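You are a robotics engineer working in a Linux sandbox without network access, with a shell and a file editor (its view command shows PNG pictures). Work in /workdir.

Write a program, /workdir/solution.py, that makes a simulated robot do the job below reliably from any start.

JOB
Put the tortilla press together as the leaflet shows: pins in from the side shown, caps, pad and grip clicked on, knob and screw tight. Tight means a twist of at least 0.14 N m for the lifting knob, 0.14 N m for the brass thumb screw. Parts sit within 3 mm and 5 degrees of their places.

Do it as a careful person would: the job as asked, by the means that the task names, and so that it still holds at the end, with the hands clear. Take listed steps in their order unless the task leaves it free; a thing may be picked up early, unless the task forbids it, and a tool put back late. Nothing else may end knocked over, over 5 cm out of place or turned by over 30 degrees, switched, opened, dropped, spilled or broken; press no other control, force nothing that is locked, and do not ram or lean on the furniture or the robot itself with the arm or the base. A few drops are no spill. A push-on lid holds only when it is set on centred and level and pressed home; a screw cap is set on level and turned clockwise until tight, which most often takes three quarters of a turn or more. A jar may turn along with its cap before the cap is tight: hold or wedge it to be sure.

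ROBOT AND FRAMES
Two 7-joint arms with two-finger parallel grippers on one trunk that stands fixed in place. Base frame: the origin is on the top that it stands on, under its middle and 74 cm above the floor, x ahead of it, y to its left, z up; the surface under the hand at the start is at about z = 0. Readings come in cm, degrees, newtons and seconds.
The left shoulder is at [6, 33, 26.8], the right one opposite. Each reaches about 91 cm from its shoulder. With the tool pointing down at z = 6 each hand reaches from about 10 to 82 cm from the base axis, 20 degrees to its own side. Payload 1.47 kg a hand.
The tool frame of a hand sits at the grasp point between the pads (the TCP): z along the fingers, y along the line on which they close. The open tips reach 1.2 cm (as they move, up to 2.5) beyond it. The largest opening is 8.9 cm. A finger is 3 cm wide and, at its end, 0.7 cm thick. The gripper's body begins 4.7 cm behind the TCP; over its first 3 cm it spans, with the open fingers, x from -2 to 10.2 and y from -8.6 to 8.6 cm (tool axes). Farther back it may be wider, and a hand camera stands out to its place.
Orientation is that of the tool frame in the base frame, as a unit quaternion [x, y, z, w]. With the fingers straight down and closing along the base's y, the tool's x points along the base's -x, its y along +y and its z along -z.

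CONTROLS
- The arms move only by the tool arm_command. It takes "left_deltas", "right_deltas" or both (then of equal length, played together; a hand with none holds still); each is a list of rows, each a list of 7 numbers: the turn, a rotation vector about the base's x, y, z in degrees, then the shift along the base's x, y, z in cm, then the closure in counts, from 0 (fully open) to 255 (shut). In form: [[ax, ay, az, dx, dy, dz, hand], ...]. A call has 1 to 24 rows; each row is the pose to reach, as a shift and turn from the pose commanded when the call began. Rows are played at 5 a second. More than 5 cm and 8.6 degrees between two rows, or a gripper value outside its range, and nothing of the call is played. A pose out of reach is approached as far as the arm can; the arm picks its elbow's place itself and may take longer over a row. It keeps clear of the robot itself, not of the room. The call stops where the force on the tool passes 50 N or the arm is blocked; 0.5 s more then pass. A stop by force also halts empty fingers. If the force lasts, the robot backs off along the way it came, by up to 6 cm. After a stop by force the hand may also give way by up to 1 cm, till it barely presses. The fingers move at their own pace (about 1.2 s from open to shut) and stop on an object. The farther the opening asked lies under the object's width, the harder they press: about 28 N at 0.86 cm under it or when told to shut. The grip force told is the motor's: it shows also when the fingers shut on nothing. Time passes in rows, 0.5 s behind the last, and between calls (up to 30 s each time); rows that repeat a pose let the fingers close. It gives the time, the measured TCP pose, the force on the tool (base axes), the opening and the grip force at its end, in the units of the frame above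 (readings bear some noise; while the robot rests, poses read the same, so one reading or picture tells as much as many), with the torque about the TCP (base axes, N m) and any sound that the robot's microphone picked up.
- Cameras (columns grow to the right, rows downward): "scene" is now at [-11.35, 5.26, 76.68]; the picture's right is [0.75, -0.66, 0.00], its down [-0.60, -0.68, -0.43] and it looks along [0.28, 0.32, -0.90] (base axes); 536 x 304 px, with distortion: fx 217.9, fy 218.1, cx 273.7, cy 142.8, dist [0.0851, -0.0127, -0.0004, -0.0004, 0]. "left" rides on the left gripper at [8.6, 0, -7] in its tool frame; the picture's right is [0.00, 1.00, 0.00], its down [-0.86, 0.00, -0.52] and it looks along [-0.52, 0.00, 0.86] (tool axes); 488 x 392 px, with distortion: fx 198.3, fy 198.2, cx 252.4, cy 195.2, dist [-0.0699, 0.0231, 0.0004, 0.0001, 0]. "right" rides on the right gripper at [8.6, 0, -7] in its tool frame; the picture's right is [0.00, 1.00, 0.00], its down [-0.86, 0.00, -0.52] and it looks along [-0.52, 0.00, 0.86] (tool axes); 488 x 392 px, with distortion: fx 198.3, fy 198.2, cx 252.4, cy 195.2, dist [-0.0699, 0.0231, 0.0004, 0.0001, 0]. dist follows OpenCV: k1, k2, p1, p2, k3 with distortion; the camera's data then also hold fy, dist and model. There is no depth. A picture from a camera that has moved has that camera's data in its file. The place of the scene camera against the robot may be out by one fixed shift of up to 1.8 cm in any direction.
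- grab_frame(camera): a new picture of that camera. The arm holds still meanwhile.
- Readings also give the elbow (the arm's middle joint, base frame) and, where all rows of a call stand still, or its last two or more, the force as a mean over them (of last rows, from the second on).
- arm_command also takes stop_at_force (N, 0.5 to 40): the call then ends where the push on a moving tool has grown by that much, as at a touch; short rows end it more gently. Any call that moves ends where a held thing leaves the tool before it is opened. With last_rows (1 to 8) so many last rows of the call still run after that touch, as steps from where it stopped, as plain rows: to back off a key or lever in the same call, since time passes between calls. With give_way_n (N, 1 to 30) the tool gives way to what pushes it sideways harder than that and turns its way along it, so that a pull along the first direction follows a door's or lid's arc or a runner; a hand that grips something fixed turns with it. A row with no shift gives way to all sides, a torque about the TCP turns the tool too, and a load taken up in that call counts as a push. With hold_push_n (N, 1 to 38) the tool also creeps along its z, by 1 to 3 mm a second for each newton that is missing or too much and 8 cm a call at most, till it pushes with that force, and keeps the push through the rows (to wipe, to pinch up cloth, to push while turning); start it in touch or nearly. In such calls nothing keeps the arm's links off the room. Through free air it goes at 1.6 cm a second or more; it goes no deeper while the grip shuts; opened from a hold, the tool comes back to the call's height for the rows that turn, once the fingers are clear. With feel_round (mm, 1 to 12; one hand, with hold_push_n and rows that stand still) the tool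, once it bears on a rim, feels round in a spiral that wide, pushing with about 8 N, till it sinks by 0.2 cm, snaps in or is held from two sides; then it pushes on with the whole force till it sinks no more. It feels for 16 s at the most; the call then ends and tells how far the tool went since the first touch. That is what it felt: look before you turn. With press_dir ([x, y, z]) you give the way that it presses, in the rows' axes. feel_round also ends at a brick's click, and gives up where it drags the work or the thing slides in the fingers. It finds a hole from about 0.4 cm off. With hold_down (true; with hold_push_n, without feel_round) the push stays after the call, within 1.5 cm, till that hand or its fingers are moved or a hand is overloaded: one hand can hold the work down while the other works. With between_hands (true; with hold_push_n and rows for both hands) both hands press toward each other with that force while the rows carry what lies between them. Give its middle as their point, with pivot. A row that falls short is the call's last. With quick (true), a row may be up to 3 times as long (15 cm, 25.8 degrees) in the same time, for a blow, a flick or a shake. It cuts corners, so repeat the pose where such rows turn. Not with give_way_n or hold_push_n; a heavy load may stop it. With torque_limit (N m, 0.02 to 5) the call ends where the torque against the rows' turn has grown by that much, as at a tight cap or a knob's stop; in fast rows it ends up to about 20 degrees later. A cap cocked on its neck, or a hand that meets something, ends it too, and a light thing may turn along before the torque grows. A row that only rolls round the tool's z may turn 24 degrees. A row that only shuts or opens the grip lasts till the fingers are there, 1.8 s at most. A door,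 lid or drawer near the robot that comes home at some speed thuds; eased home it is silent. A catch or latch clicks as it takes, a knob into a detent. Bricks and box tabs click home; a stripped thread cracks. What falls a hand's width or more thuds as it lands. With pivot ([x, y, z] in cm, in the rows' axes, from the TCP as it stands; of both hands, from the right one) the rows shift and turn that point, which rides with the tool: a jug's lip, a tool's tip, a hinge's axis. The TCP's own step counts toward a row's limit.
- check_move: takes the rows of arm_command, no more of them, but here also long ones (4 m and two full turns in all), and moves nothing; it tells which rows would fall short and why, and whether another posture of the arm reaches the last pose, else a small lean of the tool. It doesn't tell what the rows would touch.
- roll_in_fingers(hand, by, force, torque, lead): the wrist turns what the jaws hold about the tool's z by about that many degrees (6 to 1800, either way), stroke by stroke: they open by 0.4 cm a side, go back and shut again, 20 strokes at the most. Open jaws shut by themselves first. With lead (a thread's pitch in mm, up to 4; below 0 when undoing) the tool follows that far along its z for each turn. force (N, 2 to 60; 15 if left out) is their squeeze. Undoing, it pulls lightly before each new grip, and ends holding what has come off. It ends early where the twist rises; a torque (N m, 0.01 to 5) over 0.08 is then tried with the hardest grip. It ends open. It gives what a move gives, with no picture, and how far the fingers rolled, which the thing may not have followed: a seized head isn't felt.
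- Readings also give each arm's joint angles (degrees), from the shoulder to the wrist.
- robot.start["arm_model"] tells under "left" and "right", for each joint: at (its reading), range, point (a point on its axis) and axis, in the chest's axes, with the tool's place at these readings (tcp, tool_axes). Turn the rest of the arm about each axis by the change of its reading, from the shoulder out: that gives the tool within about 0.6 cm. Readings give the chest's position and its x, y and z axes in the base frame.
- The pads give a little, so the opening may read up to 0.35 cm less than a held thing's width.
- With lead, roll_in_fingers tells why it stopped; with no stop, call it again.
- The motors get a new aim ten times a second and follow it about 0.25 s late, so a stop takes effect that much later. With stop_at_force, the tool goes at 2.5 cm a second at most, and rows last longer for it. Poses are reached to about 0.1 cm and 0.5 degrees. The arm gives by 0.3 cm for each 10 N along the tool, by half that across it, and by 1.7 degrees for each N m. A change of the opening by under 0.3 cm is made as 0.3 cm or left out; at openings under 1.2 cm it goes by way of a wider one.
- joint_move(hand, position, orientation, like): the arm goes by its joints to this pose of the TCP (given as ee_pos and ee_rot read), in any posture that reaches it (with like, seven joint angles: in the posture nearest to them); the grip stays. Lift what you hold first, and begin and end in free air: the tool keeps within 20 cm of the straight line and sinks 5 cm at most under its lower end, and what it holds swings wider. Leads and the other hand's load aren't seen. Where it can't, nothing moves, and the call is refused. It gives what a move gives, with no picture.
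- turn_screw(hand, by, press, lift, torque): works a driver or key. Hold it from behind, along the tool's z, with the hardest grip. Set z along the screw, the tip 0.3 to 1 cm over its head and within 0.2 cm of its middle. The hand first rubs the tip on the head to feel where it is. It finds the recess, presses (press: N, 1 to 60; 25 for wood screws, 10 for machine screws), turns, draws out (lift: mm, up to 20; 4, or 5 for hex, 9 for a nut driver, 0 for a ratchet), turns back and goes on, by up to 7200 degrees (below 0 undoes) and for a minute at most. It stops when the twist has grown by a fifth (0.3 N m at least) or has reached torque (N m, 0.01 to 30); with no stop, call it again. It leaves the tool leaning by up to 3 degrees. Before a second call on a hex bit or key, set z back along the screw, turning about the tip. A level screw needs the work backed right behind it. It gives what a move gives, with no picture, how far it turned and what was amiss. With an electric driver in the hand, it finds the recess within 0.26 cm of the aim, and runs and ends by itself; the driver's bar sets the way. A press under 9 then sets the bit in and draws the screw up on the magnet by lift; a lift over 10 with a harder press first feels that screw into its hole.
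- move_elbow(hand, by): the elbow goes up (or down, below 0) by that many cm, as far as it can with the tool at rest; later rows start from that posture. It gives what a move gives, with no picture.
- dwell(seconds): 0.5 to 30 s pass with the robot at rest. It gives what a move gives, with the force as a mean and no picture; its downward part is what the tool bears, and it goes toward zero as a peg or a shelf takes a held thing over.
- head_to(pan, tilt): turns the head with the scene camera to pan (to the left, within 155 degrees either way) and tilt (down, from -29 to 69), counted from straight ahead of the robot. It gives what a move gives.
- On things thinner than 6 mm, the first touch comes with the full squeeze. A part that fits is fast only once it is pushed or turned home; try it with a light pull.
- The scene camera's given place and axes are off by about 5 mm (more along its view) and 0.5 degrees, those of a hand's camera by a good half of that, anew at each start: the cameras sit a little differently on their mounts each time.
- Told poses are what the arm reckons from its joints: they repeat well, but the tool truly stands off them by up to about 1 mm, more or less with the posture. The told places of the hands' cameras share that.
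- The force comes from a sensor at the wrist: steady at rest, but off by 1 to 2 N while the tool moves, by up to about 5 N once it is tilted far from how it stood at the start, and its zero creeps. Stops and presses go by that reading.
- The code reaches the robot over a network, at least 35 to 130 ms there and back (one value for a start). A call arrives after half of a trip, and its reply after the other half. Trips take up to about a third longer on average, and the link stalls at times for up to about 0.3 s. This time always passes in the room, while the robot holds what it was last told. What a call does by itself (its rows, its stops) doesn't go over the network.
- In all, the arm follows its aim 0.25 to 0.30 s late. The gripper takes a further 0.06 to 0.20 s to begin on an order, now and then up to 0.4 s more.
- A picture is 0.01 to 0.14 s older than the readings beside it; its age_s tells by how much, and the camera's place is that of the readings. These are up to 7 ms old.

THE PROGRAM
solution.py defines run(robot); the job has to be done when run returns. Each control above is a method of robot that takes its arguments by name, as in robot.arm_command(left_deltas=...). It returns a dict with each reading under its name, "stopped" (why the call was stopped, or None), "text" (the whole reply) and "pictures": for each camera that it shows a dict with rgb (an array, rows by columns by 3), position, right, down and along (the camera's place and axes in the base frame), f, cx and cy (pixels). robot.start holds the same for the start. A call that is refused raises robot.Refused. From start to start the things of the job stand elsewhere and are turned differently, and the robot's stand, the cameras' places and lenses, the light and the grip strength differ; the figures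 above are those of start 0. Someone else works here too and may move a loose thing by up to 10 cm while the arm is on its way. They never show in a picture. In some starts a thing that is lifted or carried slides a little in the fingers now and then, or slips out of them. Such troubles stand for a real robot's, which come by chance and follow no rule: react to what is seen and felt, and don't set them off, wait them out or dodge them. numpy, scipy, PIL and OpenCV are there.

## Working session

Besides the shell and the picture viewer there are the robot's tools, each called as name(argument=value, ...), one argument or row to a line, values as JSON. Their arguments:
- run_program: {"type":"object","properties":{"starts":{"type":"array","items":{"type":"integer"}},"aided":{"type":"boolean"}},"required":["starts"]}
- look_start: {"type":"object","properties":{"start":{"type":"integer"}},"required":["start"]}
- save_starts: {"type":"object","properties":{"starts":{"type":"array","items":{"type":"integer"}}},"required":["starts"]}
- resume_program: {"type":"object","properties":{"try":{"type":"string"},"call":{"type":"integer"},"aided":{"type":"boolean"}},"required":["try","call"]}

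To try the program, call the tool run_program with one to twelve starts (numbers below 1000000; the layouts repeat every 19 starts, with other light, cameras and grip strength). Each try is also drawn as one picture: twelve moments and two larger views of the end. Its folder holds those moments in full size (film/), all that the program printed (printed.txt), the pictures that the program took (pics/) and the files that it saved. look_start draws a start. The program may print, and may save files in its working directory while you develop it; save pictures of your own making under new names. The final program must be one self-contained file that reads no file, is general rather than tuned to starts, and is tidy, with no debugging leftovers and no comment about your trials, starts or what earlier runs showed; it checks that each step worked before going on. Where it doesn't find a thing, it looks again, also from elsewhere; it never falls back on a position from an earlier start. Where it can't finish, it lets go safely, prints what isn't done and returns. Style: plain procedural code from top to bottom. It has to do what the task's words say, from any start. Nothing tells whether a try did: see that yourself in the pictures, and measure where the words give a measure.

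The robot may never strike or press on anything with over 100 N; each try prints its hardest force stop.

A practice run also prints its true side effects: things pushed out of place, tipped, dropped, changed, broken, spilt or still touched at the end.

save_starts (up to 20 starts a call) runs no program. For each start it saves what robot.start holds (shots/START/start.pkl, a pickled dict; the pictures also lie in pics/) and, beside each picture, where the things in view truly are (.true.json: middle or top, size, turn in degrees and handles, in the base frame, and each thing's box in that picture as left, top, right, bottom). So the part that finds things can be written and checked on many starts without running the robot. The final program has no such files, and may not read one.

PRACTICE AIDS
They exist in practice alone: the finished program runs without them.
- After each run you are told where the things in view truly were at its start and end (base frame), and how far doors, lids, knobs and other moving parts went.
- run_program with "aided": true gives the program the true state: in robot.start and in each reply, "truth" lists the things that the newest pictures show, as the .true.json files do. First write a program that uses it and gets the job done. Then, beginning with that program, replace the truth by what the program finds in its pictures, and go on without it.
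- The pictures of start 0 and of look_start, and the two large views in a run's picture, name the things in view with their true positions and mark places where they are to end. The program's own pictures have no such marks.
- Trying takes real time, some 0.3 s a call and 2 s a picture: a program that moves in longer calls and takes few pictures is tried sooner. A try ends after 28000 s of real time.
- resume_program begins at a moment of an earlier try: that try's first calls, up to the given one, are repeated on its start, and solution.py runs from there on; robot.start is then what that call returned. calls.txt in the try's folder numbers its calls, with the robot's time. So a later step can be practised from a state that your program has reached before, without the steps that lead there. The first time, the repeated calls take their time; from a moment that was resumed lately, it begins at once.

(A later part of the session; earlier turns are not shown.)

run_program(
  starts=[3,8,13,14,17,19,24,25,26,29,30,21],
  aided=true,
)

```text
start 3: the program ran to its end; ended at 977 s after 408 calls; force stops 0; side effects: none; picture: runs/036_start3/film.png
truly, at the start (base frame, cm): press base middle [31.9, 35.1, 2.4], turned -92.0 degrees; press liner middle [36.9, 62.3, 1.2], turned -12.0 degrees; top plate middle [8.8, 59.1, 1.6], turned 180.0 degrees; press lever middle [35.2, 21.0, 3.3], turned -93.0 degrees; hinge pin middle [24.6, 12.1, 2.1], turned 178.0 degrees; hinge pin middle [29.6, 11.9, 2.1], turned 178.0 degrees; pin cap middle [24.4, 5.0, 1.6], turned 177.0 degrees; pin cap middle [29.4, 4.8, 1.6], turned 177.0 degrees; lever pad middle [13.6, 4.2, 0.7], turned -77.0 degrees; lifting knob middle [48.3, 28.8, 1.5], turned 11.0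 degrees; brass thumb screw middle [16.2, 12.5, 1.3], turned 133.0 degrees; lever grip middle [41.8, 14.0, 1.9], turned -93.0 degrees; sausage slice middle [42.0, -2.7, 1.5], turned -82.0 degrees; sausage slice middle [35.5, -2.7, 1.5], turned -90.0 degrees; press leaflet middle [63.4, 37.5, 13.3], turned -90.0 degrees; parts board middle [36.1, 13.4, 2.6], turned -93.0 degrees
truly, at the end (base frame, cm): press base middle [31.8, 35.1, 2.4], turned -91.0 degrees; press liner middle [31.9, 33.6, 3.4], turned -91.0 degrees; top plate middle [33.2, 35.0, 4.0], turned -91.0 degrees; press lever middle [31.4, 35.2, 4.9], turned -91.0 degrees; hinge pin middle [22.2, 35.8, 3.5], turned 178.0 degrees; hinge pin middle [41.4, 35.3, 3.5], turned 178.0 degrees; pin cap middle [22.1, 31.5, 3.5], turned 178.0 degrees; pin cap middle [41.3, 31.0, 3.6], turned 179.0 degrees; lever pad middle [31.7, 35.1, 5.4], turned 17.0 degrees; lifting knob middle [29.6, 40.1, 5.2], turned 137.0 degrees; brass thumb screw middle [29.5, 30.1, 4.8], turned 150.0 degrees; lever grip middle [38.7, 35.0, 6.8], turned -91.0 degrees; steel pick middle [22.3, -31.0, 5.8], turned -90.0 degrees; steel pick middle [22.3, -27.0, 5.8], turned -90.0 degrees; steel pick middle [22.3, -23.0, 5.8], turned -90.0 degrees; ranch pot middle [21.5, -44.0, 2.0], turned -90.0 degrees
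[68 118] plate: the plate stops short of its seat
[408 977] The press is put together.
[408 977] cpu 64

start 8: the program ran to its end; ended at 1261 s after 557 calls; force stops 0; side effects: none; picture: runs/036_start8/film.png
truly, at the start (base frame, cm): press base middle [22.6, 17.1, 2.4], turned -108.0 degrees; press liner middle [44.6, 38.5, 1.2], turned -92.0 degrees; top plate middle [23.5, 40.9, 1.6], turned -66.0 degrees; press lever middle [32.7, 1.5, 3.3], turned -90.0 degrees; hinge pin middle [22.6, -7.8, 2.1], turned -180.0 degrees; hinge pin middle [27.6, -7.8, 2.1], turned -180.0 degrees; pin cap middle [22.6, -14.9, 1.6], turned 180.0 degrees; pin cap middle [27.6, -14.9, 1.6], turned 180.0 degrees; lever pad middle [41.2, 10.2, 0.7], turned -128.0 degrees; lifting knob middle [11.1, -0.4, 1.5], turned -50.0 degrees; brass thumb screw middle [17.3, -19.0, 1.3], turned 159.0 degrees; lever grip middle [39.7, -5.1, 1.9], turned -90.0 degrees; parts board middle [34.0, -6.0, 2.6], turned -90.0 degrees; sausage slice middle [42.0, -22.7, 1.5], turned -82.0 degrees; sausage slice middle [35.5, -22.7, 1.5], turned -90.0 degrees; press leaflet middle [63.2, 20.2, 13.3], turned -90.0 degrees
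truly, at the end (base frame, cm): press base middle [31.8, 20.3, 2.4], turned -99.0 degrees; press liner middle [31.5, 18.9, 3.4], turned -99.0 degrees; top plate middle [33.2, 20.1, 4.0], turned -100.0 degrees; press lever middle [31.4, 20.4, 4.9], turned -99.0 degrees; hinge pin middle [22.4, 22.3, 3.5], turned 171.0 degrees; hinge pin middle [41.4, 19.2, 3.5], turned 171.0 degrees; pin cap middle [21.7, 18.1, 3.6], turned 171.0 degrees; pin cap middle [40.7, 15.0, 3.5], turned 170.0 degrees; lever pad middle [31.8, 20.3, 5.4], turned -138.0 degrees; lifting knob middle [30.4, 25.6, 5.2], turned -96.0 degrees; brass thumb screw middle [28.8, 15.8, 4.8], turned -80.0 degrees; lever grip middle [38.5, 19.2, 6.8], turned -99.0 degrees; steel pick middle [22.3, -43.0, 5.8], turned -90.0 degrees; steel pick middle [22.3, -47.0, 5.8], turned -90.0 degrees; steel pick middle [22.3, -51.0, 5.8], turned -90.0 degrees; cheese cube middle [29.0, -28.7, 1.7], turned -98.0 degrees
[258 576] screw: the screw is not where it was
[443 1055] front pin: the front pin does not go home
[557 1261] The press is put together.
[557 1261] cpu 89

start 13: the program ran to its end; ended at 1277 s after 534 calls; force stops 0; side effects: none; picture: runs/036_start13/film.png
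truly, at the start (base frame, cm): press base middle [32.2, 28.7, 2.4], turned -79.0 degrees; press liner middle [41.6, 52.1, 1.2], turned -107.0 degrees; top plate middle [15.6, 51.5, 1.6], turned 91.0 degrees; press lever middle [33.5, 12.3, 3.3], turned -91.0 degrees; hinge pin middle [23.2, 3.0, 2.1], turned 179.0 degrees; hinge pin middle [28.2, 3.0, 2.1], turned 179.0 degrees; pin cap middle [23.2, -4.0, 1.6], turned 179.0 degrees; pin cap middle [28.2, -4.1, 1.6], turned 179.0 degrees; lever pad middle [6.4, -10.7, 0.7], turned -144.0 degrees; lifting knob middle [13.2, 0.0, 1.5], turned -79.0 degrees; brass thumb screw middle [50.5, 7.2, 1.3], turned -146.0 degrees; lever grip middle [40.4, 5.5, 1.9], turned -91.0 degrees; parts board middle [34.6, 4.8, 2.6], turned -91.0 degrees; sausage slice middle [42.0, -12.7, 1.5], turned -82.0 degrees; sausage slice middle [35.5, -12.7, 1.5], turned -90.0 degrees; press leaflet middle [63.4, 27.5, 13.3], turned -90.0 degrees
truly, at the end (base frame, cm): press base middle [34.9, 29.6, 2.4], turned -80.0 degrees; press liner middle [35.3, 28.1, 3.4], turned -80.0 degrees; top plate middle [36.3, 29.8, 4.0], turned -81.0 degrees; press lever middle [34.5, 29.4, 4.9], turned -80.0 degrees; hinge pin middle [25.4, 28.3, 3.5], turned -170.0 degrees; pin cap middle [26.1, 24.1, 3.5], turned -170.0 degrees; lever pad middle [34.9, 29.6, 5.4], turned -68.0 degrees; lifting knob middle [31.9, 34.2, 5.2], turned -18.0 degrees; brass thumb screw middle [33.5, 24.3, 4.8], turned -141.0 degrees; lever grip middle [41.7, 30.7, 6.8], turned -80.0 degrees; steel pick middle [22.3, -37.0, 5.8], turned -90.0 degrees; steel pick middle [22.3, -41.0, 5.8], turned -90.0 degrees; steel pick middle [22.3, -33.0, 5.8], turned -90.0 degrees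; pick rest middle [22.5, -37.0, 1.3], turned -90.0 degrees; skewer stand middle [37.5, -37.0, 1.5], turned -90.0 degrees; ranch pot middle [21.5, -54.0, 2.0], turned -90.0 degrees
[50 100] liner: the liner has slipped out of the fingers
[108 185] back pin: the back pin is not where it was
[115 195] back pin: the back pin can't be taken
[273 621] screw: the screw is not where it was
[431 1039] front cap: the base has been moved
[534 1277] The press is put together.
[534 1277] cpu 132

start 14: the program ran to its end; ended at 948 s after 393 calls; force stops 0; side effects: none; picture: runs/036_start14/film.png
truly, at the start (base frame, cm): press base middle [20.2, 59.0, 2.4], turned -74.0 degrees; press liner middle [42.7, 83.2, 1.2], turned -99.0 degrees; top plate middle [15.3, 83.5, 1.6], turned 125.0 degrees; press lever middle [33.7, 41.9, 3.3], turned -86.0 degrees; hinge pin middle [24.2, 31.9, 2.1], turned -176.0 degrees; hinge pin middle [29.2, 32.2, 2.1], turned -176.0 degrees; pin cap middle [24.8, 24.9, 1.6], turned -176.0 degrees; pin cap middle [29.8, 25.2, 1.6], turned -176.0 degrees; lever pad middle [9.1, 18.3, 0.7], turned -137.0 degrees; lifting knob middle [40.4, 66.7, 1.5], turned 74.0 degrees; brass thumb screw middle [16.7, 29.5, 1.3], turned 176.0 degrees; lever grip middle [41.1, 35.7, 1.9], turned -86.0 degrees; skewer leaflet middle [63.4, -7.0, 13.3], turned -90.0 degrees; cheese cube middle [42.0, 11.3, 1.7], turned -82.0 degrees; cheese cube middle [35.5, 11.3, 1.7], turned -90.0 degrees; skewer stand middle [37.5, -7.0, 1.5], turned -90.0 degrees
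truly, at the end (base frame, cm): press base middle [20.2, 59.0, 2.4], turned -74.0 degrees; press liner middle [20.6, 57.5, 3.4], turned -74.0 degrees; top plate middle [21.5, 59.4, 4.0], turned -74.0 degrees; press lever middle [19.7, 59.0, 4.9], turned -74.0 degrees; hinge pin middle [10.8, 56.8, 3.5], turned -164.0 degrees; hinge pin middle [29.3, 62.0, 3.6], turned -163.0 degrees; pin cap middle [11.9, 52.7, 3.6], turned -164.0 degrees; lever pad middle [20.1, 59.0, 5.4], turned 4.0 degrees; lifting knob middle [16.6, 63.3, 5.2], turned 80.0 degrees; brass thumb screw middle [19.3, 53.6, 4.8], turned -116.0 degrees; lever grip middle [26.8, 61.0, 6.8], turned -74.0 degrees; ranch pot middle [21.5, -24.0, 2.0], turned -90.0 degrees; rubber pad middle [19.8, 78.9, 0.1], turned -104.0 degrees; narrow tasting plate middle [39.0, -26.2, 0.4], turned -90.0 degrees; steel pick middle [22.3, -11.0, 5.8], turned -90.0 degrees; steel pick middle [22.3, -7.0, 5.8], turned -90.0 degrees
[393 948] The press is put together.
[393 948] cpu 58

start 17: the program ran to its end; ended at 593 s after 296 calls; force stops 0; side effects: none; picture: runs/036_start17/film.png
truly, at the start (base frame, cm): press base middle [24.0, 48.0, 2.4], turned -104.0 degrees; press liner middle [42.7, 70.6, 1.2], turned -97.0 degrees; top plate middle [21.3, 73.4, 1.6], turned 12.0 degrees; press lever middle [34.7, 32.0, 3.3], turned -94.0 degrees; hinge pin middle [24.0, 23.3, 2.1], turned 176.0 degrees; hinge pin middle [28.9, 23.0, 2.1], turned 176.0 degrees; pin cap middle [23.6, 16.3, 1.6], turned 176.0 degrees; pin cap middle [28.6, 15.9, 1.6], turned 176.0 degrees; lever pad middle [14.8, 29.5, 0.7], turned -68.0 degrees; lifting knob middle [7.2, 17.1, 1.5], turned 71.0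 degrees; brass thumb screw middle [50.5, 20.7, 0.9], turned 67.0 degrees; lever grip middle [41.2, 24.9, 1.9], turned -94.0 degrees; cheese cube middle [42.0, 1.3, 1.7], turned -82.0 degrees; cheese cube middle [35.5, 1.3, 1.7], turned -90.0 degrees; sausage slice middle [42.0, 7.3, 1.5], turned -82.0 degrees; sausage slice middle [35.5, 7.3, 1.5], turned -90.0 degrees
truly, at the end (base frame, cm): press base middle [30.4, 51.0, 2.4], turned -94.0 degrees; top plate middle [31.9, 50.9, 4.0], turned -94.0 degrees; press lever middle [34.7, 32.0, 3.3], turned -94.0 degrees; hinge pin middle [24.0, 23.3, 2.1], turned 176.0 degrees; pin cap middle [23.6, 16.3, 1.6], turned 176.0 degrees; pin cap middle [39.7, 46.6, 3.5], turned 176.0 degrees; lever pad middle [14.8, 29.5, 0.7], turned -68.0 degrees; lifting knob middle [7.2, 17.1, 1.5], turned 71.0 degrees; brass thumb screw middle [50.5, 20.7, 0.9], turned 67.0 degrees; lever grip middle [41.2, 24.9, 1.9], turned -94.0 degrees; ranch pot middle [21.5, -34.0, 2.0], turned -90.0 degrees; steel pick middle [22.3, -21.0, 5.8], turned -90.0 degrees; steel pick middle [22.3, -17.0, 5.8], turned -90.0 degrees; narrow tasting plate middle [39.0, -36.2, 0.4], turned -90.0 degrees; rubber pad middle [22.3, 68.4, 0.1], turned -93.0 degrees; steel pick middle [22.3, -13.0, 5.8], turned -90.0 degrees
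[90 168] plate: the base has been moved
[96 178] plate: the base can't be found
[190 351] back cap: the back cap has not clicked
[231 432] pad: the left hand did not get to [16. 29.  6.]
[238 442] pad: the left hand did not get to [16. 29.  6.]
[243 454] pad: the left hand did not get to [13. 27.  3.]
[247 464] pad: the left hand did not get to [16. 32.  3.]
[251 474] pad: the left hand did not get to [13. 27.  3.]
[255 484] pad: the left hand did not get to [16. 32.  3.]
[259 494] pad: the left hand did not get to [16. 32.  3.]
[263 505] pad: the left hand did not get to [13. 27.  3.]
[267 515] pad: the left hand did not get to [16. 32.  3.]
[271 526] pad: the left hand did not get to [13. 27.  3.]
[275 537] pad: the left hand did not get to [16. 32.  3.]
[279 547] pad: the left hand did not get to [16. 32.  3.]
[283 557] pad: the left hand did not get to [13. 27.  3.]
[287 568] pad: the left hand did not get to [16. 32.  3.]
[291 578] pad: the left hand did not get to [13. 27.  3.]
[295 589] pad: the left hand did not get to [16. 32.  3.]
[296 593] Not done: pad, knob, screw, lever, front pin, front cap, grip
[296 593] cpu 132

start 19: the program ran to its end; ended at 1007 s after 427 calls; force stops 0; side effects: none; picture: runs/036_start19/film.png
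truly, at the start (base frame, cm): press base middle [36.5, 37.1, 2.4], turned -92.0 degrees; press liner middle [38.5, 61.9, 1.2], turned -91.0 degrees; top plate middle [8.0, 56.4, 1.6], turned -99.0 degrees; press lever middle [25.1, 21.9, 3.3], turned -96.0 degrees; hinge pin middle [14.0, 13.7, 2.1], turned 174.0 degrees; hinge pin middle [19.0, 13.2, 2.1], turned 174.0 degrees; pin cap middle [13.4, 6.6, 1.6], turned 174.0 degrees; lever pad middle [51.8, 4.6, 0.7], turned -106.0 degrees; lifting knob middle [46.7, 9.8, 1.5], turned -9.0 degrees; brass thumb screw middle [23.5, 9.1, 2.1], turned 122.0 degrees; lever grip middle [31.4, 14.6, 1.9], turned -96.0 degrees; sausage slice middle [42.0, -2.7, 1.5], turned -82.0 degrees; sausage slice middle [35.5, -2.7, 1.5], turned -90.0 degrees; cheese cube middle [42.0, -8.7, 1.7], turned -82.0 degrees; long tasting plate middle [35.5, -5.5, 0.4], turned -90.0 degrees; cheese cube middle [35.5, -8.7, 1.7], turned -90.0 degrees
truly, at the end (base frame, cm): press base middle [36.4, 37.0, 2.4], turned -91.0 degrees; press liner middle [36.5, 35.5, 3.4], turned -91.0 degrees; top plate middle [37.8, 37.0, 4.0], turned -92.0 degrees; press lever middle [36.0, 37.0, 4.9], turned -92.0 degrees; hinge pin middle [26.8, 37.7, 3.5], turned 179.0 degrees; pin cap middle [26.7, 33.4, 3.5], turned 179.0 degrees; lever pad middle [36.4, 37.1, 5.4], turned -68.0 degrees; lifting knob middle [34.3, 42.1, 5.2], turned -158.0 degrees; brass thumb screw middle [34.0, 32.1, 4.8], turned 149.0 degrees; lever grip middle [43.3, 36.8, 6.8], turned -92.0 degrees; steel pick middle [22.3, -31.0, 5.8], turned -90.0 degrees; steel pick middle [22.3, -27.0, 5.8], turned -90.0 degrees; steel pick middle [22.3, -23.0, 5.8], turned -90.0 degrees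; ranch pot middle [21.5, -44.0, 2.0], turned -90.0 degrees; pick rest middle [22.5, -27.0, 1.3], turned -90.0 degrees; skewer stand middle [37.5, -27.0, 1.5], turned -90.0 degrees
[427 1007] The press is put together.
[427 1007] cpu 60

start 24: the program ran to its end; ended at 956 s after 389 calls; force stops 0; side effects: none; picture: runs/036_start24/film.png
truly, at the start (base frame, cm): press base middle [35.5, 47.5, 2.4], turned 180.0 degrees; press liner middle [43.0, 73.4, 1.2], turned -90.0 degrees; top plate middle [10.6, 63.7, 1.6], turned -65.0 degrees; press lever middle [34.6, 30.4, 3.3], turned -87.0 degrees; hinge pin middle [24.9, 20.6, 2.1], turned -177.0 degrees; hinge pin middle [29.9, 20.8, 2.1], turned -177.0 degrees; pin cap middle [25.4, 13.5, 1.6], turned -177.0 degrees; pin cap middle [30.4, 13.8, 1.6], turned -177.0 degrees; lever pad middle [22.7, 44.9, 0.7], turned 9.0 degrees; lifting knob middle [35.8, 18.8, 2.3], turned 94.0 degrees; brass thumb screw middle [52.0, 16.9, 1.3], turned -136.0 degrees; lever grip middle [41.9, 24.2, 1.9], turned -87.0 degrees; cheese cube middle [42.0, 1.3, 1.7], turned -82.0 degrees; cheese cube middle [35.5, 1.3, 1.7], turned -90.0 degrees; sausage slice middle [42.0, 7.3, 1.5], turned -82.0 degrees; sausage slice middle [35.5, 7.3, 1.5], turned -90.0 degrees
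truly, at the end (base frame, cm): press base middle [35.5, 47.6, 2.4], turned 180.0 degrees; press liner middle [34.2, 47.6, 3.4], turned 180.0 degrees; top plate middle [35.5, 46.1, 4.0], turned -179.0 degrees; press lever middle [35.5, 48.0, 4.9], turned 180.0 degrees; hinge pin middle [36.0, 57.2, 3.5], turned 90.0 degrees; hinge pin middle [35.9, 38.0, 3.5], turned 90.0 degrees; pin cap middle [31.7, 57.2, 3.6], turned 91.0 degrees; pin cap middle [31.7, 38.0, 3.5], turned 90.0 degrees; lever pad middle [35.4, 47.6, 5.4], turned 11.0 degrees; lifting knob middle [40.4, 49.8, 5.2], turned -180.0 degrees; brass thumb screw middle [30.4, 49.7, 4.8], turned -78.0 degrees; lever grip middle [35.5, 40.7, 6.8], turned 180.0 degrees; ranch pot middle [21.5, -34.0, 2.0], turned -90.0 degrees; steel pick middle [22.3, -21.0, 5.8], turned -90.0 degrees; steel pick middle [22.3, -17.0, 5.8], turned -90.0 degrees; narrow tasting plate middle [39.0, -36.2, 0.4], turned -90.0 degrees
[27 66] liner: the liner is not where it was
[389 956] The press is put together.
[389 956] cpu 67

start 25: the program ran to its end; ended at 1194 s after 514 calls; force stops 0; side effects: none; picture: runs/036_start25/film.png
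truly, at the start (base frame, cm): press base middle [34.6, 30.3, 2.4], turned -93.0 degrees; press liner middle [41.2, 53.5, 1.2], turned 20.0 degrees; top plate middle [13.1, 52.6, 1.6], turned -100.0 degrees; press lever middle [35.3, 11.7, 3.3], turned -88.0 degrees; hinge pin middle [25.4, 2.0, 2.1], turned -178.0 degrees; hinge pin middle [30.4, 2.2, 2.1], turned -178.0 degrees; pin cap middle [25.7, -5.0, 1.6], turned -178.0 degrees; pin cap middle [30.7, -4.9, 1.6], turned -178.0 degrees; lever pad middle [49.2, 18.1, 0.7], turned 160.0 degrees; lifting knob middle [13.1, 10.5, 1.5], turned -124.0 degrees; brass thumb screw middle [34.8, 3.8, 2.1], turned -4.0 degrees; lever grip middle [42.5, 5.3, 1.9], turned -88.0 degrees; parts board middle [36.8, 4.2, 2.6], turned -88.0 degrees; sausage slice middle [42.0, -12.7, 1.5], turned -82.0 degrees; sausage slice middle [35.5, -12.7, 1.5], turned -90.0 degrees; rubber pad middle [21.3, 50.0, 0.1], turned -86.0 degrees
truly, at the end (base frame, cm): press base middle [34.6, 30.3, 2.4], turned -93.0 degrees; press liner middle [34.6, 28.8, 3.4], turned -93.0 degrees; top plate middle [36.1, 30.3, 4.0], turned -94.0 degrees; press lever middle [34.2, 30.2, 4.9], turned -93.0 degrees; hinge pin middle [25.0, 31.3, 3.5], turned 177.0 degrees; pin cap middle [24.8, 27.0, 3.6], turned 179.0 degrees; pin cap middle [44.0, 25.8, 3.5], turned 177.0 degrees; lever pad middle [34.7, 30.4, 5.4], turned -24.0 degrees; lifting knob middle [32.8, 35.5, 5.2], turned -26.0 degrees; brass thumb screw middle [32.1, 25.6, 4.8], turned -26.0 degrees; lever grip middle [41.4, 29.8, 6.8], turned -93.0 degrees; steel pick middle [22.3, -37.0, 5.8], turned -90.0 degrees; steel pick middle [22.3, -41.0, 5.8], turned -90.0 degrees; steel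 pick middle [22.3, -33.0, 5.8], turned -90.0 degrees; pick rest middle [22.5, -37.0, 1.3], turned -90.0 degrees; skewer stand middle [37.5, -37.0, 1.5], turned -90.0 degrees
[122 215] back cap: the back cap has not clicked
[141 257] back cap: the back cap has not clicked
[477 1091] front pin: the base has been moved
[514 1194] The press is put together.
[514 1194] cpu 117

start 26: the program ran to its end; ended at 1040 s after 435 calls; force stops 0; side effects: none; picture: runs/036_start26/film.png
truly, at the start (base frame, cm): press base middle [35.7, 35.3, 2.4], turned 87.0 degrees; press liner middle [30.6, 64.1, 1.3], turned -176.0 degrees; top plate middle [11.0, 57.2, 1.6], turned -92.0 degrees; press lever middle [32.7, 21.5, 3.3], turned -90.0 degrees; hinge pin middle [22.6, 12.2, 2.1], turned -180.0 degrees; hinge pin middle [27.6, 12.2, 2.1], turned -180.0 degrees; pin cap middle [22.6, 5.1, 1.6], turned 180.0 degrees; pin cap middle [27.6, 5.1, 1.6], turned 180.0 degrees; lever pad middle [54.0, 7.8, 0.7], turned 16.0 degrees; lifting knob middle [7.6, 12.0, 1.5], turned 177.0 degrees; brass thumb screw middle [17.0, 22.4, 1.3], turned -125.0 degrees; lever grip middle [39.7, 14.8, 1.9], turned -90.0 degrees; press leaflet middle [61.4, 40.8, 13.3], turned -88.0 degrees; sausage slice middle [42.0, -2.7, 1.5], turned -82.0 degrees; cheese cube middle [42.0, -8.7, 1.7], turned -82.0 degrees; sausage slice middle [35.5, -2.7, 1.5], turned -90.0 degrees
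truly, at the end (base frame, cm): press base middle [37.0, 38.7, 2.4], turned 80.0 degrees; press liner middle [37.3, 40.2, 3.4], turned 81.0 degrees; top plate middle [35.5, 38.9, 4.0], turned 80.0 degrees; press lever middle [37.4, 38.6, 4.9], turned 81.0 degrees; hinge pin middle [46.4, 36.7, 3.5], turned -9.0 degrees; hinge pin middle [27.4, 39.9, 3.5], turned -9.0 degrees; pin cap middle [47.1, 40.9, 3.6], turned -9.0 degrees; lever pad middle [37.0, 38.7, 5.4], turned 57.0 degrees; lifting knob middle [38.3, 33.4, 5.2], turned -119.0 degrees; brass thumb screw middle [40.0, 43.3, 4.8], turned -18.0 degrees; lever grip middle [30.2, 39.7, 6.8], turned 81.0 degrees; steel pick middle [22.3, -31.0, 5.8], turned -90.0 degrees; steel pick middle [22.3, -27.0, 5.8], turned -90.0 degrees; steel pick middle [22.3, -23.0, 5.8], turned -90.0 degrees; ranch pot middle [21.5, -44.0, 2.0], turned -90.0 degrees; pick rest middle [22.5, -27.0, 1.3], turned -90.0 degrees
[46 96] liner: the liner is not where it was
[435 1040] The press is put together.
[435 1040] cpu 70

start 29: the program ran to its end; ended at 1615 s after 787 calls; force stops 0; side effects: none; picture: runs/036_start29/film.png
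truly, at the start (base frame, cm): press base middle [26.1, 24.6, 2.4], turned -92.0 degrees; press liner middle [43.0, 49.0, 1.2], turned -89.0 degrees; top plate middle [19.9, 48.9, 1.6], turned -162.0 degrees; press lever middle [32.7, 11.5, 3.3], turned -90.0 degrees; hinge pin middle [22.6, 2.2, 2.1], turned -180.0 degrees; hinge pin middle [27.6, 2.2, 2.1], turned -180.0 degrees; pin cap middle [22.6, -4.9, 1.6], turned 180.0 degrees; pin cap middle [27.6, -4.9, 1.6], turned 180.0 degrees; lever pad middle [17.9, 5.3, 0.7], turned -3.0 degrees; lifting knob middle [43.6, 24.9, 1.5], turned -126.0 degrees; brass thumb screw middle [51.4, -3.1, 1.3], turned 124.0 degrees; lever grip middle [39.7, 4.9, 1.9], turned -90.0 degrees; parts board middle [34.0, 4.0, 2.6], turned -90.0 degrees; sausage slice middle [42.0, -12.7, 1.5], turned -82.0 degrees; sausage slice middle [35.5, -12.7, 1.5], turned -90.0 degrees; sausage slice middle [29.0, -12.7, 1.5], turned -98.0 degrees
truly, at the end (base frame, cm): press base middle [33.9, 29.4, 2.4], turned -98.0 degrees; press liner middle [33.5, 27.9, 3.4], turned -98.0 degrees; top plate middle [35.3, 29.5, 4.0], turned -100.0 degrees; press lever middle [34.0, 29.3, 4.8], turned 33.0 degrees; hinge pin middle [22.6, 2.2, 2.1], turned -180.0 degrees; hinge pin middle [43.4, 28.3, 3.5], turned 172.0 degrees; pin cap middle [22.7, -4.9, 1.6], turned -180.0 degrees; pin cap middle [42.7, 24.1, 3.6], turned -11.0 degrees; lever pad middle [33.9, 29.7, 5.4], turned 60.0 degrees; lifting knob middle [32.6, 35.0, 5.2], turned -77.0 degrees; brass thumb screw middle [30.9, 25.2, 4.8], turned 148.0 degrees; lever grip middle [39.7, 4.9, 1.9], turned -90.0 degrees; steel pick middle [22.3, -37.0, 5.8], turned -90.0 degrees; steel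 pick middle [22.3, -41.0, 5.8], turned -90.0 degrees; steel pick middle [22.3, -33.0, 5.8], turned -90.0 degrees; pick rest middle [22.5, -37.0, 1.3], turned -90.0 degrees
[338 872] lever: the lever does not go in
[364 906] lever: the lever does not go in
[391 945] lever: the lever does not go in
[438 1018] lever: the lever does not go in
[464 1057] lever: the lever stops short of its seat
[480 1085] lever: the lever is not seen on its seat
[512 1143] lever: the lever can't be found
[548 1206] lever: the lever is not where it was
[576 1251] lever: the lever can't be found
[606 1302] lever: the lever can't be found
[638 1356] lever: the lever can't be found
[666 1405] lever: the lever can't be found
[692 1451] lever: the lever can't be found
[726 1508] lever: the lever can't be found
[756 1559] lever: the lever can't be found
[784 1606] lever: the lever can't be found
[787 1615] Not done: lever, front pin, front cap, grip
[787 1615] cpu 138

start 30: the program ran to its end; ended at 1173 s after 504 calls; force stops 0; side effects: none; picture: runs/036_start30/film.png
truly, at the start (base frame, cm): press base middle [25.5, 18.3, 2.4], turned -102.0 degrees; press liner middle [41.3, 41.6, 1.2], turned -66.0 degrees; top plate middle [20.8, 39.9, 1.6], turned 2.0 degrees; press lever middle [35.0, 2.5, 3.3], turned -85.0 degrees; hinge pin middle [25.7, -7.8, 2.1], turned -175.0 degrees; hinge pin middle [30.7, -7.3, 2.1], turned -175.0 degrees; pin cap middle [26.5, -14.8, 1.6], turned -175.0 degrees; pin cap middle [31.4, -14.3, 1.6], turned -175.0 degrees; lever pad middle [50.1, -3.9, 1.5], turned -179.0 degrees; lifting knob middle [20.2, -24.9, 1.5], turned 137.0 degrees; brass thumb screw middle [43.1, -17.4, 1.2], turned 11.0 degrees; lever grip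 middle [42.6, -3.5, 1.9], turned -85.0 degrees; sausage slice middle [42.0, -22.7, 1.5], turned -82.0 degrees; sausage slice middle [35.5, -22.7, 1.5], turned -90.0 degrees; cheese cube middle [42.0, -28.7, 1.7], turned -82.0 degrees; cheese cube middle [35.5, -28.7, 1.7], turned -90.0 degrees
truly, at the end (base frame, cm): press base middle [31.3, 17.8, 2.4], turned -102.0 degrees; press liner middle [31.1, 16.3, 3.4], turned -102.0 degrees; top plate middle [32.6, 17.5, 4.0], turned -102.0 degrees; press lever middle [30.9, 17.8, 4.9], turned -102.0 degrees; hinge pin middle [22.0, 20.2, 3.5], turned 168.0 degrees; hinge pin middle [40.7, 16.3, 3.6], turned 169.0 degrees; pin cap middle [21.1, 16.0, 3.6], turned 169.0 degrees; pin cap middle [39.9, 12.1, 3.6], turned 170.0 degrees; lever pad middle [31.2, 17.8, 5.4], turned 92.0 degrees; lifting knob middle [30.1, 23.1, 5.2], turned 26.0 degrees; brass thumb screw middle [28.0, 13.4, 4.8], turned 98.0 degrees; lever grip middle [38.0, 16.3, 6.8], turned -102.0 degrees; steel pick middle [22.3, -43.0, 5.8], turned -90.0 degrees; steel pick middle [22.3, -47.0, 5.8], turned -90.0 degrees; steel pick middle [22.3, -51.0, 5.8], turned -90.0 degrees; cheese cube middle [29.0, -28.7, 1.7], turned -98.0 degrees
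[174 303] pad: the pad has turned in the fingers
[504 1173] The press is put together.
[504 1173] cpu 82

start 21: the program ran to its end; ended at 1364 s after 604 calls; force stops 0; side effects: none; picture: runs/036_start21/film.png
truly, at the start (base frame, cm): press base middle [27.3, 28.8, 2.4], turned 102.0 degrees; press liner middle [39.7, 51.9, 1.2], turned -97.0 degrees; top plate middle [15.4, 52.4, 1.6], turned 141.0 degrees; press lever middle [36.3, 12.0, 3.3], turned -89.0 degrees; hinge pin middle [26.2, 2.6, 2.1], turned -179.0 degrees; hinge pin middle [31.2, 2.6, 2.1], turned -179.0 degrees; pin cap middle [26.4, -4.5, 1.6], turned -179.0 degrees; pin cap middle [31.4, -4.4, 1.6], turned -179.0 degrees; lever pad middle [52.4, -10.4, 0.7], turned 86.0 degrees; lifting knob middle [19.1, 8.4, 1.5], turned 16.0 degrees; brass thumb screw middle [45.0, 28.5, 1.3], turned -1.0 degrees; lever grip middle [43.3, 5.5, 1.9], turned -89.0 degrees; parts board middle [37.6, 4.6, 2.6], turned -89.0 degrees; sausage slice middle [42.0, -12.7, 1.5], turned -82.0 degrees; sausage slice middle [35.5, -12.7, 1.5], turned -90.0 degrees; cheese cube middle [42.0, -18.7, 1.7], turned -82.0 degrees
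truly, at the end (base frame, cm): press base middle [36.2, 37.3, 2.4], turned 117.0 degrees; press liner middle [35.5, 38.4, 3.4], turned 118.0 degrees; top plate middle [35.0, 36.4, 4.0], turned 117.0 degrees; press lever middle [36.6, 37.4, 4.9], turned 117.0 degrees; hinge pin middle [45.0, 41.3, 3.5], turned -153.0 degrees; hinge pin middle [27.9, 32.5, 3.5], turned -153.0 degrees; pin cap middle [43.1, 45.1, 3.5], turned -152.0 degrees; lever pad middle [36.3, 37.1, 5.4], turned 125.0 degrees; lifting knob middle [40.5, 33.6, 5.2], turned 102.0 degrees; brass thumb screw middle [36.0, 42.5, 4.8], turned 60.0 degrees; lever grip middle [30.2, 34.1, 6.8], turned 117.0 degrees; steel pick middle [22.3, -37.0, 5.8], turned -90.0 degrees; steel pick middle [22.3, -41.0, 5.8], turned -90.0 degrees; steel pick middle [22.3, -33.0, 5.8], turned -90.0 degrees; pick rest middle [22.5, -37.0, 1.3], turned -90.0 degrees; skewer stand middle [37.5, -37.0, 1.5], turned -90.0 degrees
[75 148] plate: the base has been moved
[81 158] plate: the base can't be found
[108 215] plate: the plate has slipped out of the fingers
[127 246] plate: the base has been moved
[133 256] plate: the base can't be found
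[167 319] plate: the base has been moved
[173 329] plate: the base can't be found
[466 1109] front cap: the front cap has slipped out of the fingers
[484 1144] front cap: the fingers did not close on the front cap
[493 1161] front cap: the fingers did not close on the front cap
[502 1177] front cap: the fingers did not close on the front cap
[604 1364] The press is put together.
[604 1364] cpu 153
```

```bash
cd /workdir; cat dev/lg.sh; dev/lg.sh 036_start29 150 200 190 | head -70
```

```text
#!/bin/bash
# lg.sh run from to [width]
awk -v a=$2 -v b=$3 '$1>=a && $1<=b' /workdir/runs/$1/log.txt | grep -v " look \|== work_on" | sed -E 's/  +/ /g; s/stopped in row ([0-9]+) \([a-z]+ hand\): the force on the tool changed.*  ?t=/STOP\1 t=/; s/\[ /[/g' | cut -c1-${4:-190}
 150 255.1 travelled left [23.59 5.3 20.3 ] x0.2 z[-0.18 -0. -0.98] q[50. -21. 2. 141. 10. 66. 48.]
 152 259.7 travelled left [18.74 6.78 20.98] x-120.1 z[-0.09 -0.15 -0.98] q[75. -42. -16. 156. -2. 59. -56.]
 153 259.7 search pad mark 2.06 [17.87 5.28 -0.01] x-3.0 z[-0. -0. 1.] ERR [-0.03 -0.02 -0.01] tilt 0/0 cpu 2.4
 153 259.7 fetch pad
 153 259.7 way_to_seat right cost 1.8 start-tool [17.86 5.28 2.79] x-0.0 z[0. 0. -1.] goal-tool [26.91 24.57 7.5 ] x70.0 z[0. 0. -1.]
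 156 274.0 travelled right [17.81 5.24 10.75] x0.0 z[0. 0. -1.] q[67. -2. 6. 141. 0. 41. 73.]
 158 275.4 loose pad mark 1.84 [17.83 5.29 -0.01] x-3.0 z[-0. -0. 1.] ERR [-0.07 -0.01 -0.01] tilt 0/0
 160 276.8 loose pad mark 1.63 [17.83 5.29 -0.01] x-6.0 z[-0. -0. 1.] ERR [-0.07 -0.01 -0.01] tilt 0/0
 161 278.8 push left 0.03 lim 6 at [17.81 5.27 2.79]
 162 280.3 closed on pad gap 2.41 at [17.8 5.27 2.79] x0.0 z[0. 0. -1.]
 163 281.7 push left 0.06 lim 10 at [17.82 5.33 4.29]
 163 281.7 deliver pad
 165 285.8 travelled right [26.93 24.53 12.59] x69.6 z[-0. 0. -1.] q[62. 33. 10. 88. -6. 59. 4.]
 166 285.8 load share 0.70 n5 moved [-0.04 -0. -0. ] turned [0. -0. -0.] ERR [0.02 -0.07 -0.01] tilt 0/0 TAKEN ERR [0.03 -0.03 -0.01] tilt 0/0 s0 0.68
 166 285.8 refit base True share 0.83 col 0.65 [26.98 24.43 0. ] x-92.4 z[0. 0. 1.] ERR [-0.02 -0.07 0.24] yaw -0.4
 166 285.8 refit plate True share 0.90 col 0.96 [26.98 24.44 2.52] x-92.4 z[-0. 0. 1.] ERR [-0.03 -0.02 0.01] yaw 0.6
 167 288.6 push left 0.05 lim 6 at [26.94 24.48 9.05]
 168 288.6 refit base True share 0.83 col 0.63 [26.97 24.43 0. ] x-92.4 z[0. 0. 1.] ERR [-0.03 -0.07 0.24] yaw -0.4
 168 288.6 refit plate True share 0.89 col 0.94 [26.96 24.44 2.51] x-92.4 z[-0. 0. 1.] ERR [-0.05 -0.02 -0.01] yaw 0.6
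 169 288.6 . arm_c r [26.98, 24.5, 8.09] F [-1.2 -0.5 0.2] gap 2.41 STOP10 t=291.7
 170 293.1 push left 0.08 lim 4 at [26.92 24.39 7.69]
 172 295.8 let go
 173 297.1 travelled right [26.97 24.46 13.99] x57.7 z[0. -0. -1.] q[64. 32. 8. 88. -5. 61. 15.]
 175 298.5 refit base True share 0.85 col 0.69 [26.97 24.44 0. ] x-92.5 z[0. 0. 1.] ERR [-0.03 -0.06 0.24] yaw -0.5
 175 298.5 refit plate True share 0.91 col 0.96 [26.97 24.44 2.51] x-92.4 z[-0. 0. 1.] ERR [-0.04 -0.02 -0.01] yaw 0.6
 175 298.5 refit pad True share 0.79 col 0.23 [26.86 24.47 4.77] x-92.4 z[-0. 0. 1.] ERR [-0.04 -0.03 -0.03] tilt 0/0
 175 298.5 out_of_seat pad 0.10
 177 300.1 . arm_c r [27.0, 24.46, 8.61] F [-1.1 -0.5 0.9] gap 0.0 STOP10 t=302.8
 178 302.8 . arm_c r [26.99, 24.46, 8.61] F [-1. -0.3 1. ] gap 0.0 STOP4 t=304.2
 178 304.2 push left 0.62 lim 6 at [26.99 24.46 8.61]
 179 304.2 . arm_c r [27.0, 24.47, 8.6] F [-1.5 -1.9 3.6] gap 0.0 t=305.2
 180 305.2 . arm_c r [27.02, 24.51, 8.59] F [-2.2 -4.1 8.1] gap 0.0 t=306.2
 181 306.2 . arm_c r [27.02, 24.54, 8.61] F [-2. -4.4 10.8] gap 0.0 t=307.2
 182 307.2 . arm_c r [27.04, 24.59, 8.59] F [-2.8 -6.4 15.1] gap 0.0 t=308.3
 183 308.3 . arm_c r [27.08, 24.75, 8.57] F [-2.5 -5.4 16.7] gap 0.0 t=309.3
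 184 309.3 . arm_c r [27.07, 24.75, 8.47] F [-2.8 -6.5 19.7] gap 0.0 ['heard: snap'] t=310.3
 185 311.6 make_room 3.0
 185 311.6 roomier 0 from [26.91 24.57 0. ] x-92.2 z[0. 0. 1.] cramp 7.4
 185 311.6 roomier 0 from [26.91 24.57 0. ] x-92.2 z[0. 0. 1.] cramp 7.4
 185 311.6 way_to_shove base None
 185 311.6 find knob
 189 318.9 . joint l [25.98, 77.0, 37.99] F [0. -0.1 0. ] gap 8.5 t=321.1
 190 325.6 travelled left [49.26 24.88 20.39] x-0.4 z[-0.17 0.01 -0.98] q[-17. 4. 28. 115. -0. 71. 10.]
 193 326.7 . joint l [49.24, 24.95, 20.39] F [0.2 0.2 0.5] gap 8.5 t=328.1
 194 330.6 travelled left [46.44 20. 20.35] x-60.2 z[-0.09 0.15 -0.98] q[3. -1. 18. 121. -6. 68. -36.]
 196 335.2 travelled left [46.43 29.73 20.31] x60.1 z[-0.09 -0.15 -0.98] q[-8. -7. 8. 128. 11. 64. 55.]
 197 335.2 search knob mark 1.54 [43.61 24.84 -0.04] x15.5 z[0. -0. 1.] ERR [0.01 -0.06 -0.09] tilt 0/0 cpu 1.2
 197 335.2 fetch knob
 197 335.2 way_to_seat left cost 2.8 start-tool [43.91 24.33 3.94] x-60.0 z[-0.13 0.22 -0.97] goal-tool [25.55 29.64 7.6 ] x10.0 z[-0.25 -0.05 -0.97] cpu 1.1
 198 342.4 travelled left [43.92 24.36 11.93] x-60.0 z[-0.13 0.23 -0.97] q[2. 2. 16. 132. -12. 58. -34.]
 200 343.9 loose knob mark 1.53 [43.61 24.84 -0.04] x15.7 z[0. -0. 1.] ERR [0.01 -0.06 -0.09] tilt 0/0
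```

```bash
cd /workdir; dev/lg.sh 036_start29 280 340 190 | head -120
```

```text
 280 638.1 closed on screw gap 2.41 at [51.42 -3.02 3.73] x-40.1 z[0. -0. -1.]
 281 639.7 push left 0.06 lim 10 at [51.38 -3.06 5.22]
 281 639.7 deliver screw
 283 643.8 travelled left [30.98 24.82 12.28] x-0.1 z[0. 0. -1.] q[26. -34. -9. 166. -7. 48. 23.]
 284 643.8 load share 0.86 n5 moved [-0.06 0. -0. ] turned [-0. 0. -0.] ERR [-0.07 0.02 -0.05] tilt 0/0 TAKEN ERR [-0.01 0.02 -0.05] tilt 0/0 s0 0.86
 284 643.8 refit base True share 0.72 col 0.80 [33.9 29.5 0. ] x-98.8 z[0. 0. 1.] ERR [0. 0.1 0.24] yaw -0.8
 284 643.8 refit plate True share 0.84 col 0.91 [33.9 29.53 2.49] x-98.9 z[-0. -0. 1.] ERR [-0.03 -0. -0.02] yaw 0.1
 285 646.7 push left 0.06 lim 6 at [30.97 24.89 8.81]
 286 646.7 refit base True share 0.72 col 0.77 [33.91 29.47 0. ] x-98.9 z[0. 0. 1.] ERR [0.01 0.07 0.24] yaw -0.9 cpu 1.9
 286 646.7 refit plate True share 0.83 col 0.89 [33.91 29.51 2.51] x-98.8 z[-0. -0. 1.] ERR [-0.02 -0.02 -0.01] yaw 0.2
 287 650.8 push left 0.08 lim 4 at [31.04 24.95 8. ]
 290 655.5 let go
 291 657.0 travelled left [30.95 24.87 12.89] x-23.5 z[0. 0. -1.] q[29. -36. -12. 165. -9. 50. 2.]
 293 657.9 refit base True share 0.70 col 0.65 [33.92 29.55 0. ] x-99.1 z[0. 0. 1.] ERR [0.02 0.15 0.24] yaw -1.1 cpu 1.2
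 293 657.9 refit plate True share 0.87 col 0.89 [33.93 29.55 2.5 ] x-99.1 z[-0. 0. 1.] ERR [0.01 0.02 -0.01] yaw -0.1
 293 657.9 refit screw True share 0.94 col 0.91 [30.96 24.97 4. ] x-99.1 z[-0. 0. 1.] ERR [-0.04 -0.03 -0.09] tilt 0/0
 293 657.9 out_of_seat screw 0.66
 296 663.6 push left 0.05 lim 6 at [30.92 25. 7.67]
 297 664.8 closed on screw gap 2.48 at [30.91 25. 7.67] x-23.9 z[0. -0.01 -1. ]
 298 664.8 . roll_ l [30.91, 25.15, 7.29] F [-0.3 0.3 0.3] gap 3.74 ['fingers rolled: 1090.0'] t=728.3
 299 728.3 . roll_ l [30.84, 25.26, 7.11] F [0.1 0.5 0.3] gap 3.74 ['fingers rolled: 900.0'] t=789.5
 300 789.5 . roll_ l [30.87, 25.21, 7.03] F [0.2 0.3 0.2] gap 3.67 the twist at the wrist rose to the torque asked for ['fingers rolled: 145.0'] t=815.0
 302 817.2 let go
 303 817.2 refit base True share 0.63 col 0.45 [33.93 29.51 0. ] x-97.6 z[0. 0. 1.] ERR [0.03 0.11 0.24] yaw 0.4
 303 817.2 refit plate True share 0.85 col 0.78 [33.91 29.71 2.51] x-99.9 z[-0. 0. 1.] ERR [0.08 -0.05 -0.01] yaw 0.1
 303 817.2 refit screw True share 0.94 col 0.92 [30.91 25.19 3.49] x-99.9 z[0. 0. 1.] ERR [0.01 -0.01 -0. ] tilt 0/0
 303 817.2 out_of_seat screw 0.12
 304 822.9 travelled left [30.93 24.99 12.03] x-9.8 z[0. -0. -1.] q[14. -34. 5. 166. 4. 48. 5.]
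 306 824.0 refit base True share 0.61 col 0.74 [33.84 29.62 0. ] x-99.6 z[0. 0. 1.] ERR [-0.06 0.22 0.24] yaw -1.6
 306 824.0 refit plate True share 0.86 col 0.91 [33.85 29.73 2.54] x-100.0 z[-0. 0. 1.] ERR [0.01 -0.02 0.02] yaw 0.0
 306 824.0 make_room 3.0
 306 824.0 roomier 0 from [33.83 29.63 0. ] x-99.6 z[0. 0. 1.] cramp 0.0
 306 824.0 roomier 0 from [33.83 29.63 0. ] x-99.6 z[0. 0. 1.] cramp 0.0
 306 824.0 way_to_shove base None
 306 824.0 fetch lever
 306 824.0 way_to_seat left cost 2.1 start-tool [30.54 11.56 7.3 ] x-0.2 z[0. 0. -1.] goal-tool [31.27 30.06 8.9 ] x-9.6 z[0. 0. -1.]
 307 826.9 travelled left [30.56 11.52 15.3 ] x0.0 z[-0. 0. -1.] q[20. -24. 21. 152. 10. 51. 33.]
 309 828.1 refit board True share 0.96 col 0.65 [34.16 4.05 0. ] x-90.1 z[0. 0. 1.] ERR [0.16 0.05 0. ] yaw -0.1
 309 828.1 loose lever mark 1.80 [23.39 11.55 2. ] x-90.1 z[-0. 0. 1.] ERR [-0.08 0.03 0.04] yaw -0.1
 311 829.6 loose lever mark 1.64 [23.4 11.53 2. ] x-90.1 z[-0. -0. 1.] ERR [-0.07 0.01 0.04] yaw -0.1
 312 831.6 push left 0.07 lim 6 at [30.39 11.53 7.36]
 313 833.1 closed on lever gap 1.40 at [30.4 11.53 7.37] x-0.0 z[-0. -0. -1.]
 314 834.9 push left 0.02 lim 10 at [30.42 11.52 8.88]
 314 834.9 deliver lever
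 316 838.2 travelled left [31.26 30.02 15.28] x-9.8 z[-0. -0. -1.] q[8. -40. -1. 164. -1. 56. -2.]
 317 838.2 load share 0.84 n5 moved [0.02 -0. 0.41] turned [0. 0.1 0.1] ERR [-0.11 0.03 -0.36] yaw 0.2 TAKEN ERR [-0.13 0.03 0.05] yaw 0.2 s0 0.66
 317 838.2 refit base True share 0.74 col 0.91 [33.86 29.68 0. ] x-99.9 z[0. 0. 1.] ERR [-0.04 0.28 0.24] yaw -1.9
 318 840.8 push left 0.03 lim 6 at [31.28 30.1 12.18]
 319 840.8 refit base True share 0.72 col 0.89 [33.86 29.68 0. ] x-99.9 z[0. 0. 1.] ERR [-0.04 0.28 0.24] yaw -1.9 cpu 2.0
 320 840.8 . arm_c l [31.4, 30.0, 11.23] F [0.1 0.3 -1. ] gap 1.4 STOP9 t=845.3
 321 845.3 . arm_c l [31.34, 30.06, 11.19] F [0. 0.4 0.3] gap 1.4 STOP3 t=846.5
 321 846.5 push left 0.51 lim 3 at [31.34 30.06 11.19]
 324 848.8 . arm_c l [31.33, 30.03, 11.22] F [-0.3 0.2 0. ] gap 1.4 STOP9 t=851.2
 325 851.2 . arm_c l [31.32, 30.03, 11.2] F [-0.2 0.2 0.5] gap 1.4 STOP3 t=852.4
 325 852.4 push left 0.52 lim 3 at [31.32 30.03 11.2 ]
 328 854.8 . arm_c l [31.4, 30.18, 11.21] F [0.5 0.1 0.1] gap 1.4 STOP8 t=857.1
 329 857.1 . arm_c l [31.35, 30.12, 11.17] F [-0.3 0.3 0.3] gap 1.4 STOP3 t=858.4
 329 858.4 push left 0.49 lim 3 at [31.35 30.12 11.17]
 332 860.8 . arm_c l [31.3, 29.87, 11.23] F [-0.2 0.5 -0.1] gap 1.4 STOP9 t=863.2
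 333 863.2 . arm_c l [31.31, 29.87, 11.21] F [0.1 0.2 0.4] gap 1.4 STOP3 t=864.4
 333 864.4 push left 0.53 lim 3 at [31.31 29.87 11.21]
 336 866.7 . arm_c l [31.39, 30.3, 11.21] F [0.3 0.3 -0.7] gap 1.4 STOP9 t=869.1
 337 869.1 . arm_c l [31.36, 30.3, 11.19] F [0. 0.4 -0.9] gap 1.4 STOP3 t=870.3
 337 870.3 push left 0.51 lim 3 at [31.36 30.3 11.19]
 338 871.5 PRINT lever: the lever does not go in
 338 871.5 deliver lever
 340 873.7 travelled left [31.31 30.11 15.7 ] x-9.8 z[-0. 0. -1.] q[8. -40. -1. 163. -1. 57. -2.]
```

```bash
cd /workdir; cat dev/ov.py; python3 dev/ov.py a 2 2 036_start29:306:base 036_start29:317:base 036_start29:319:base 036_start29:303:base
```

```text
"""ov.py out cols scale run:call:name,name ..."""
exec(open('/workdir/dev/rl.py').read())
ims=[]
for a in sys.argv[4:]:
    r,c,n=a.split(':'); R=Run(r); v=R.view(int(c))
    th=[x for x in n.split(',') if x in WORLD]+([(LOAD['name'],load_frame())] if LOAD and 'L' in n.split(',') else [])
    ims.append(overlay(v,th,float(sys.argv[3])))
grid(ims,int(sys.argv[2]),'/workdir/v/'+sys.argv[1]+'.png')
```

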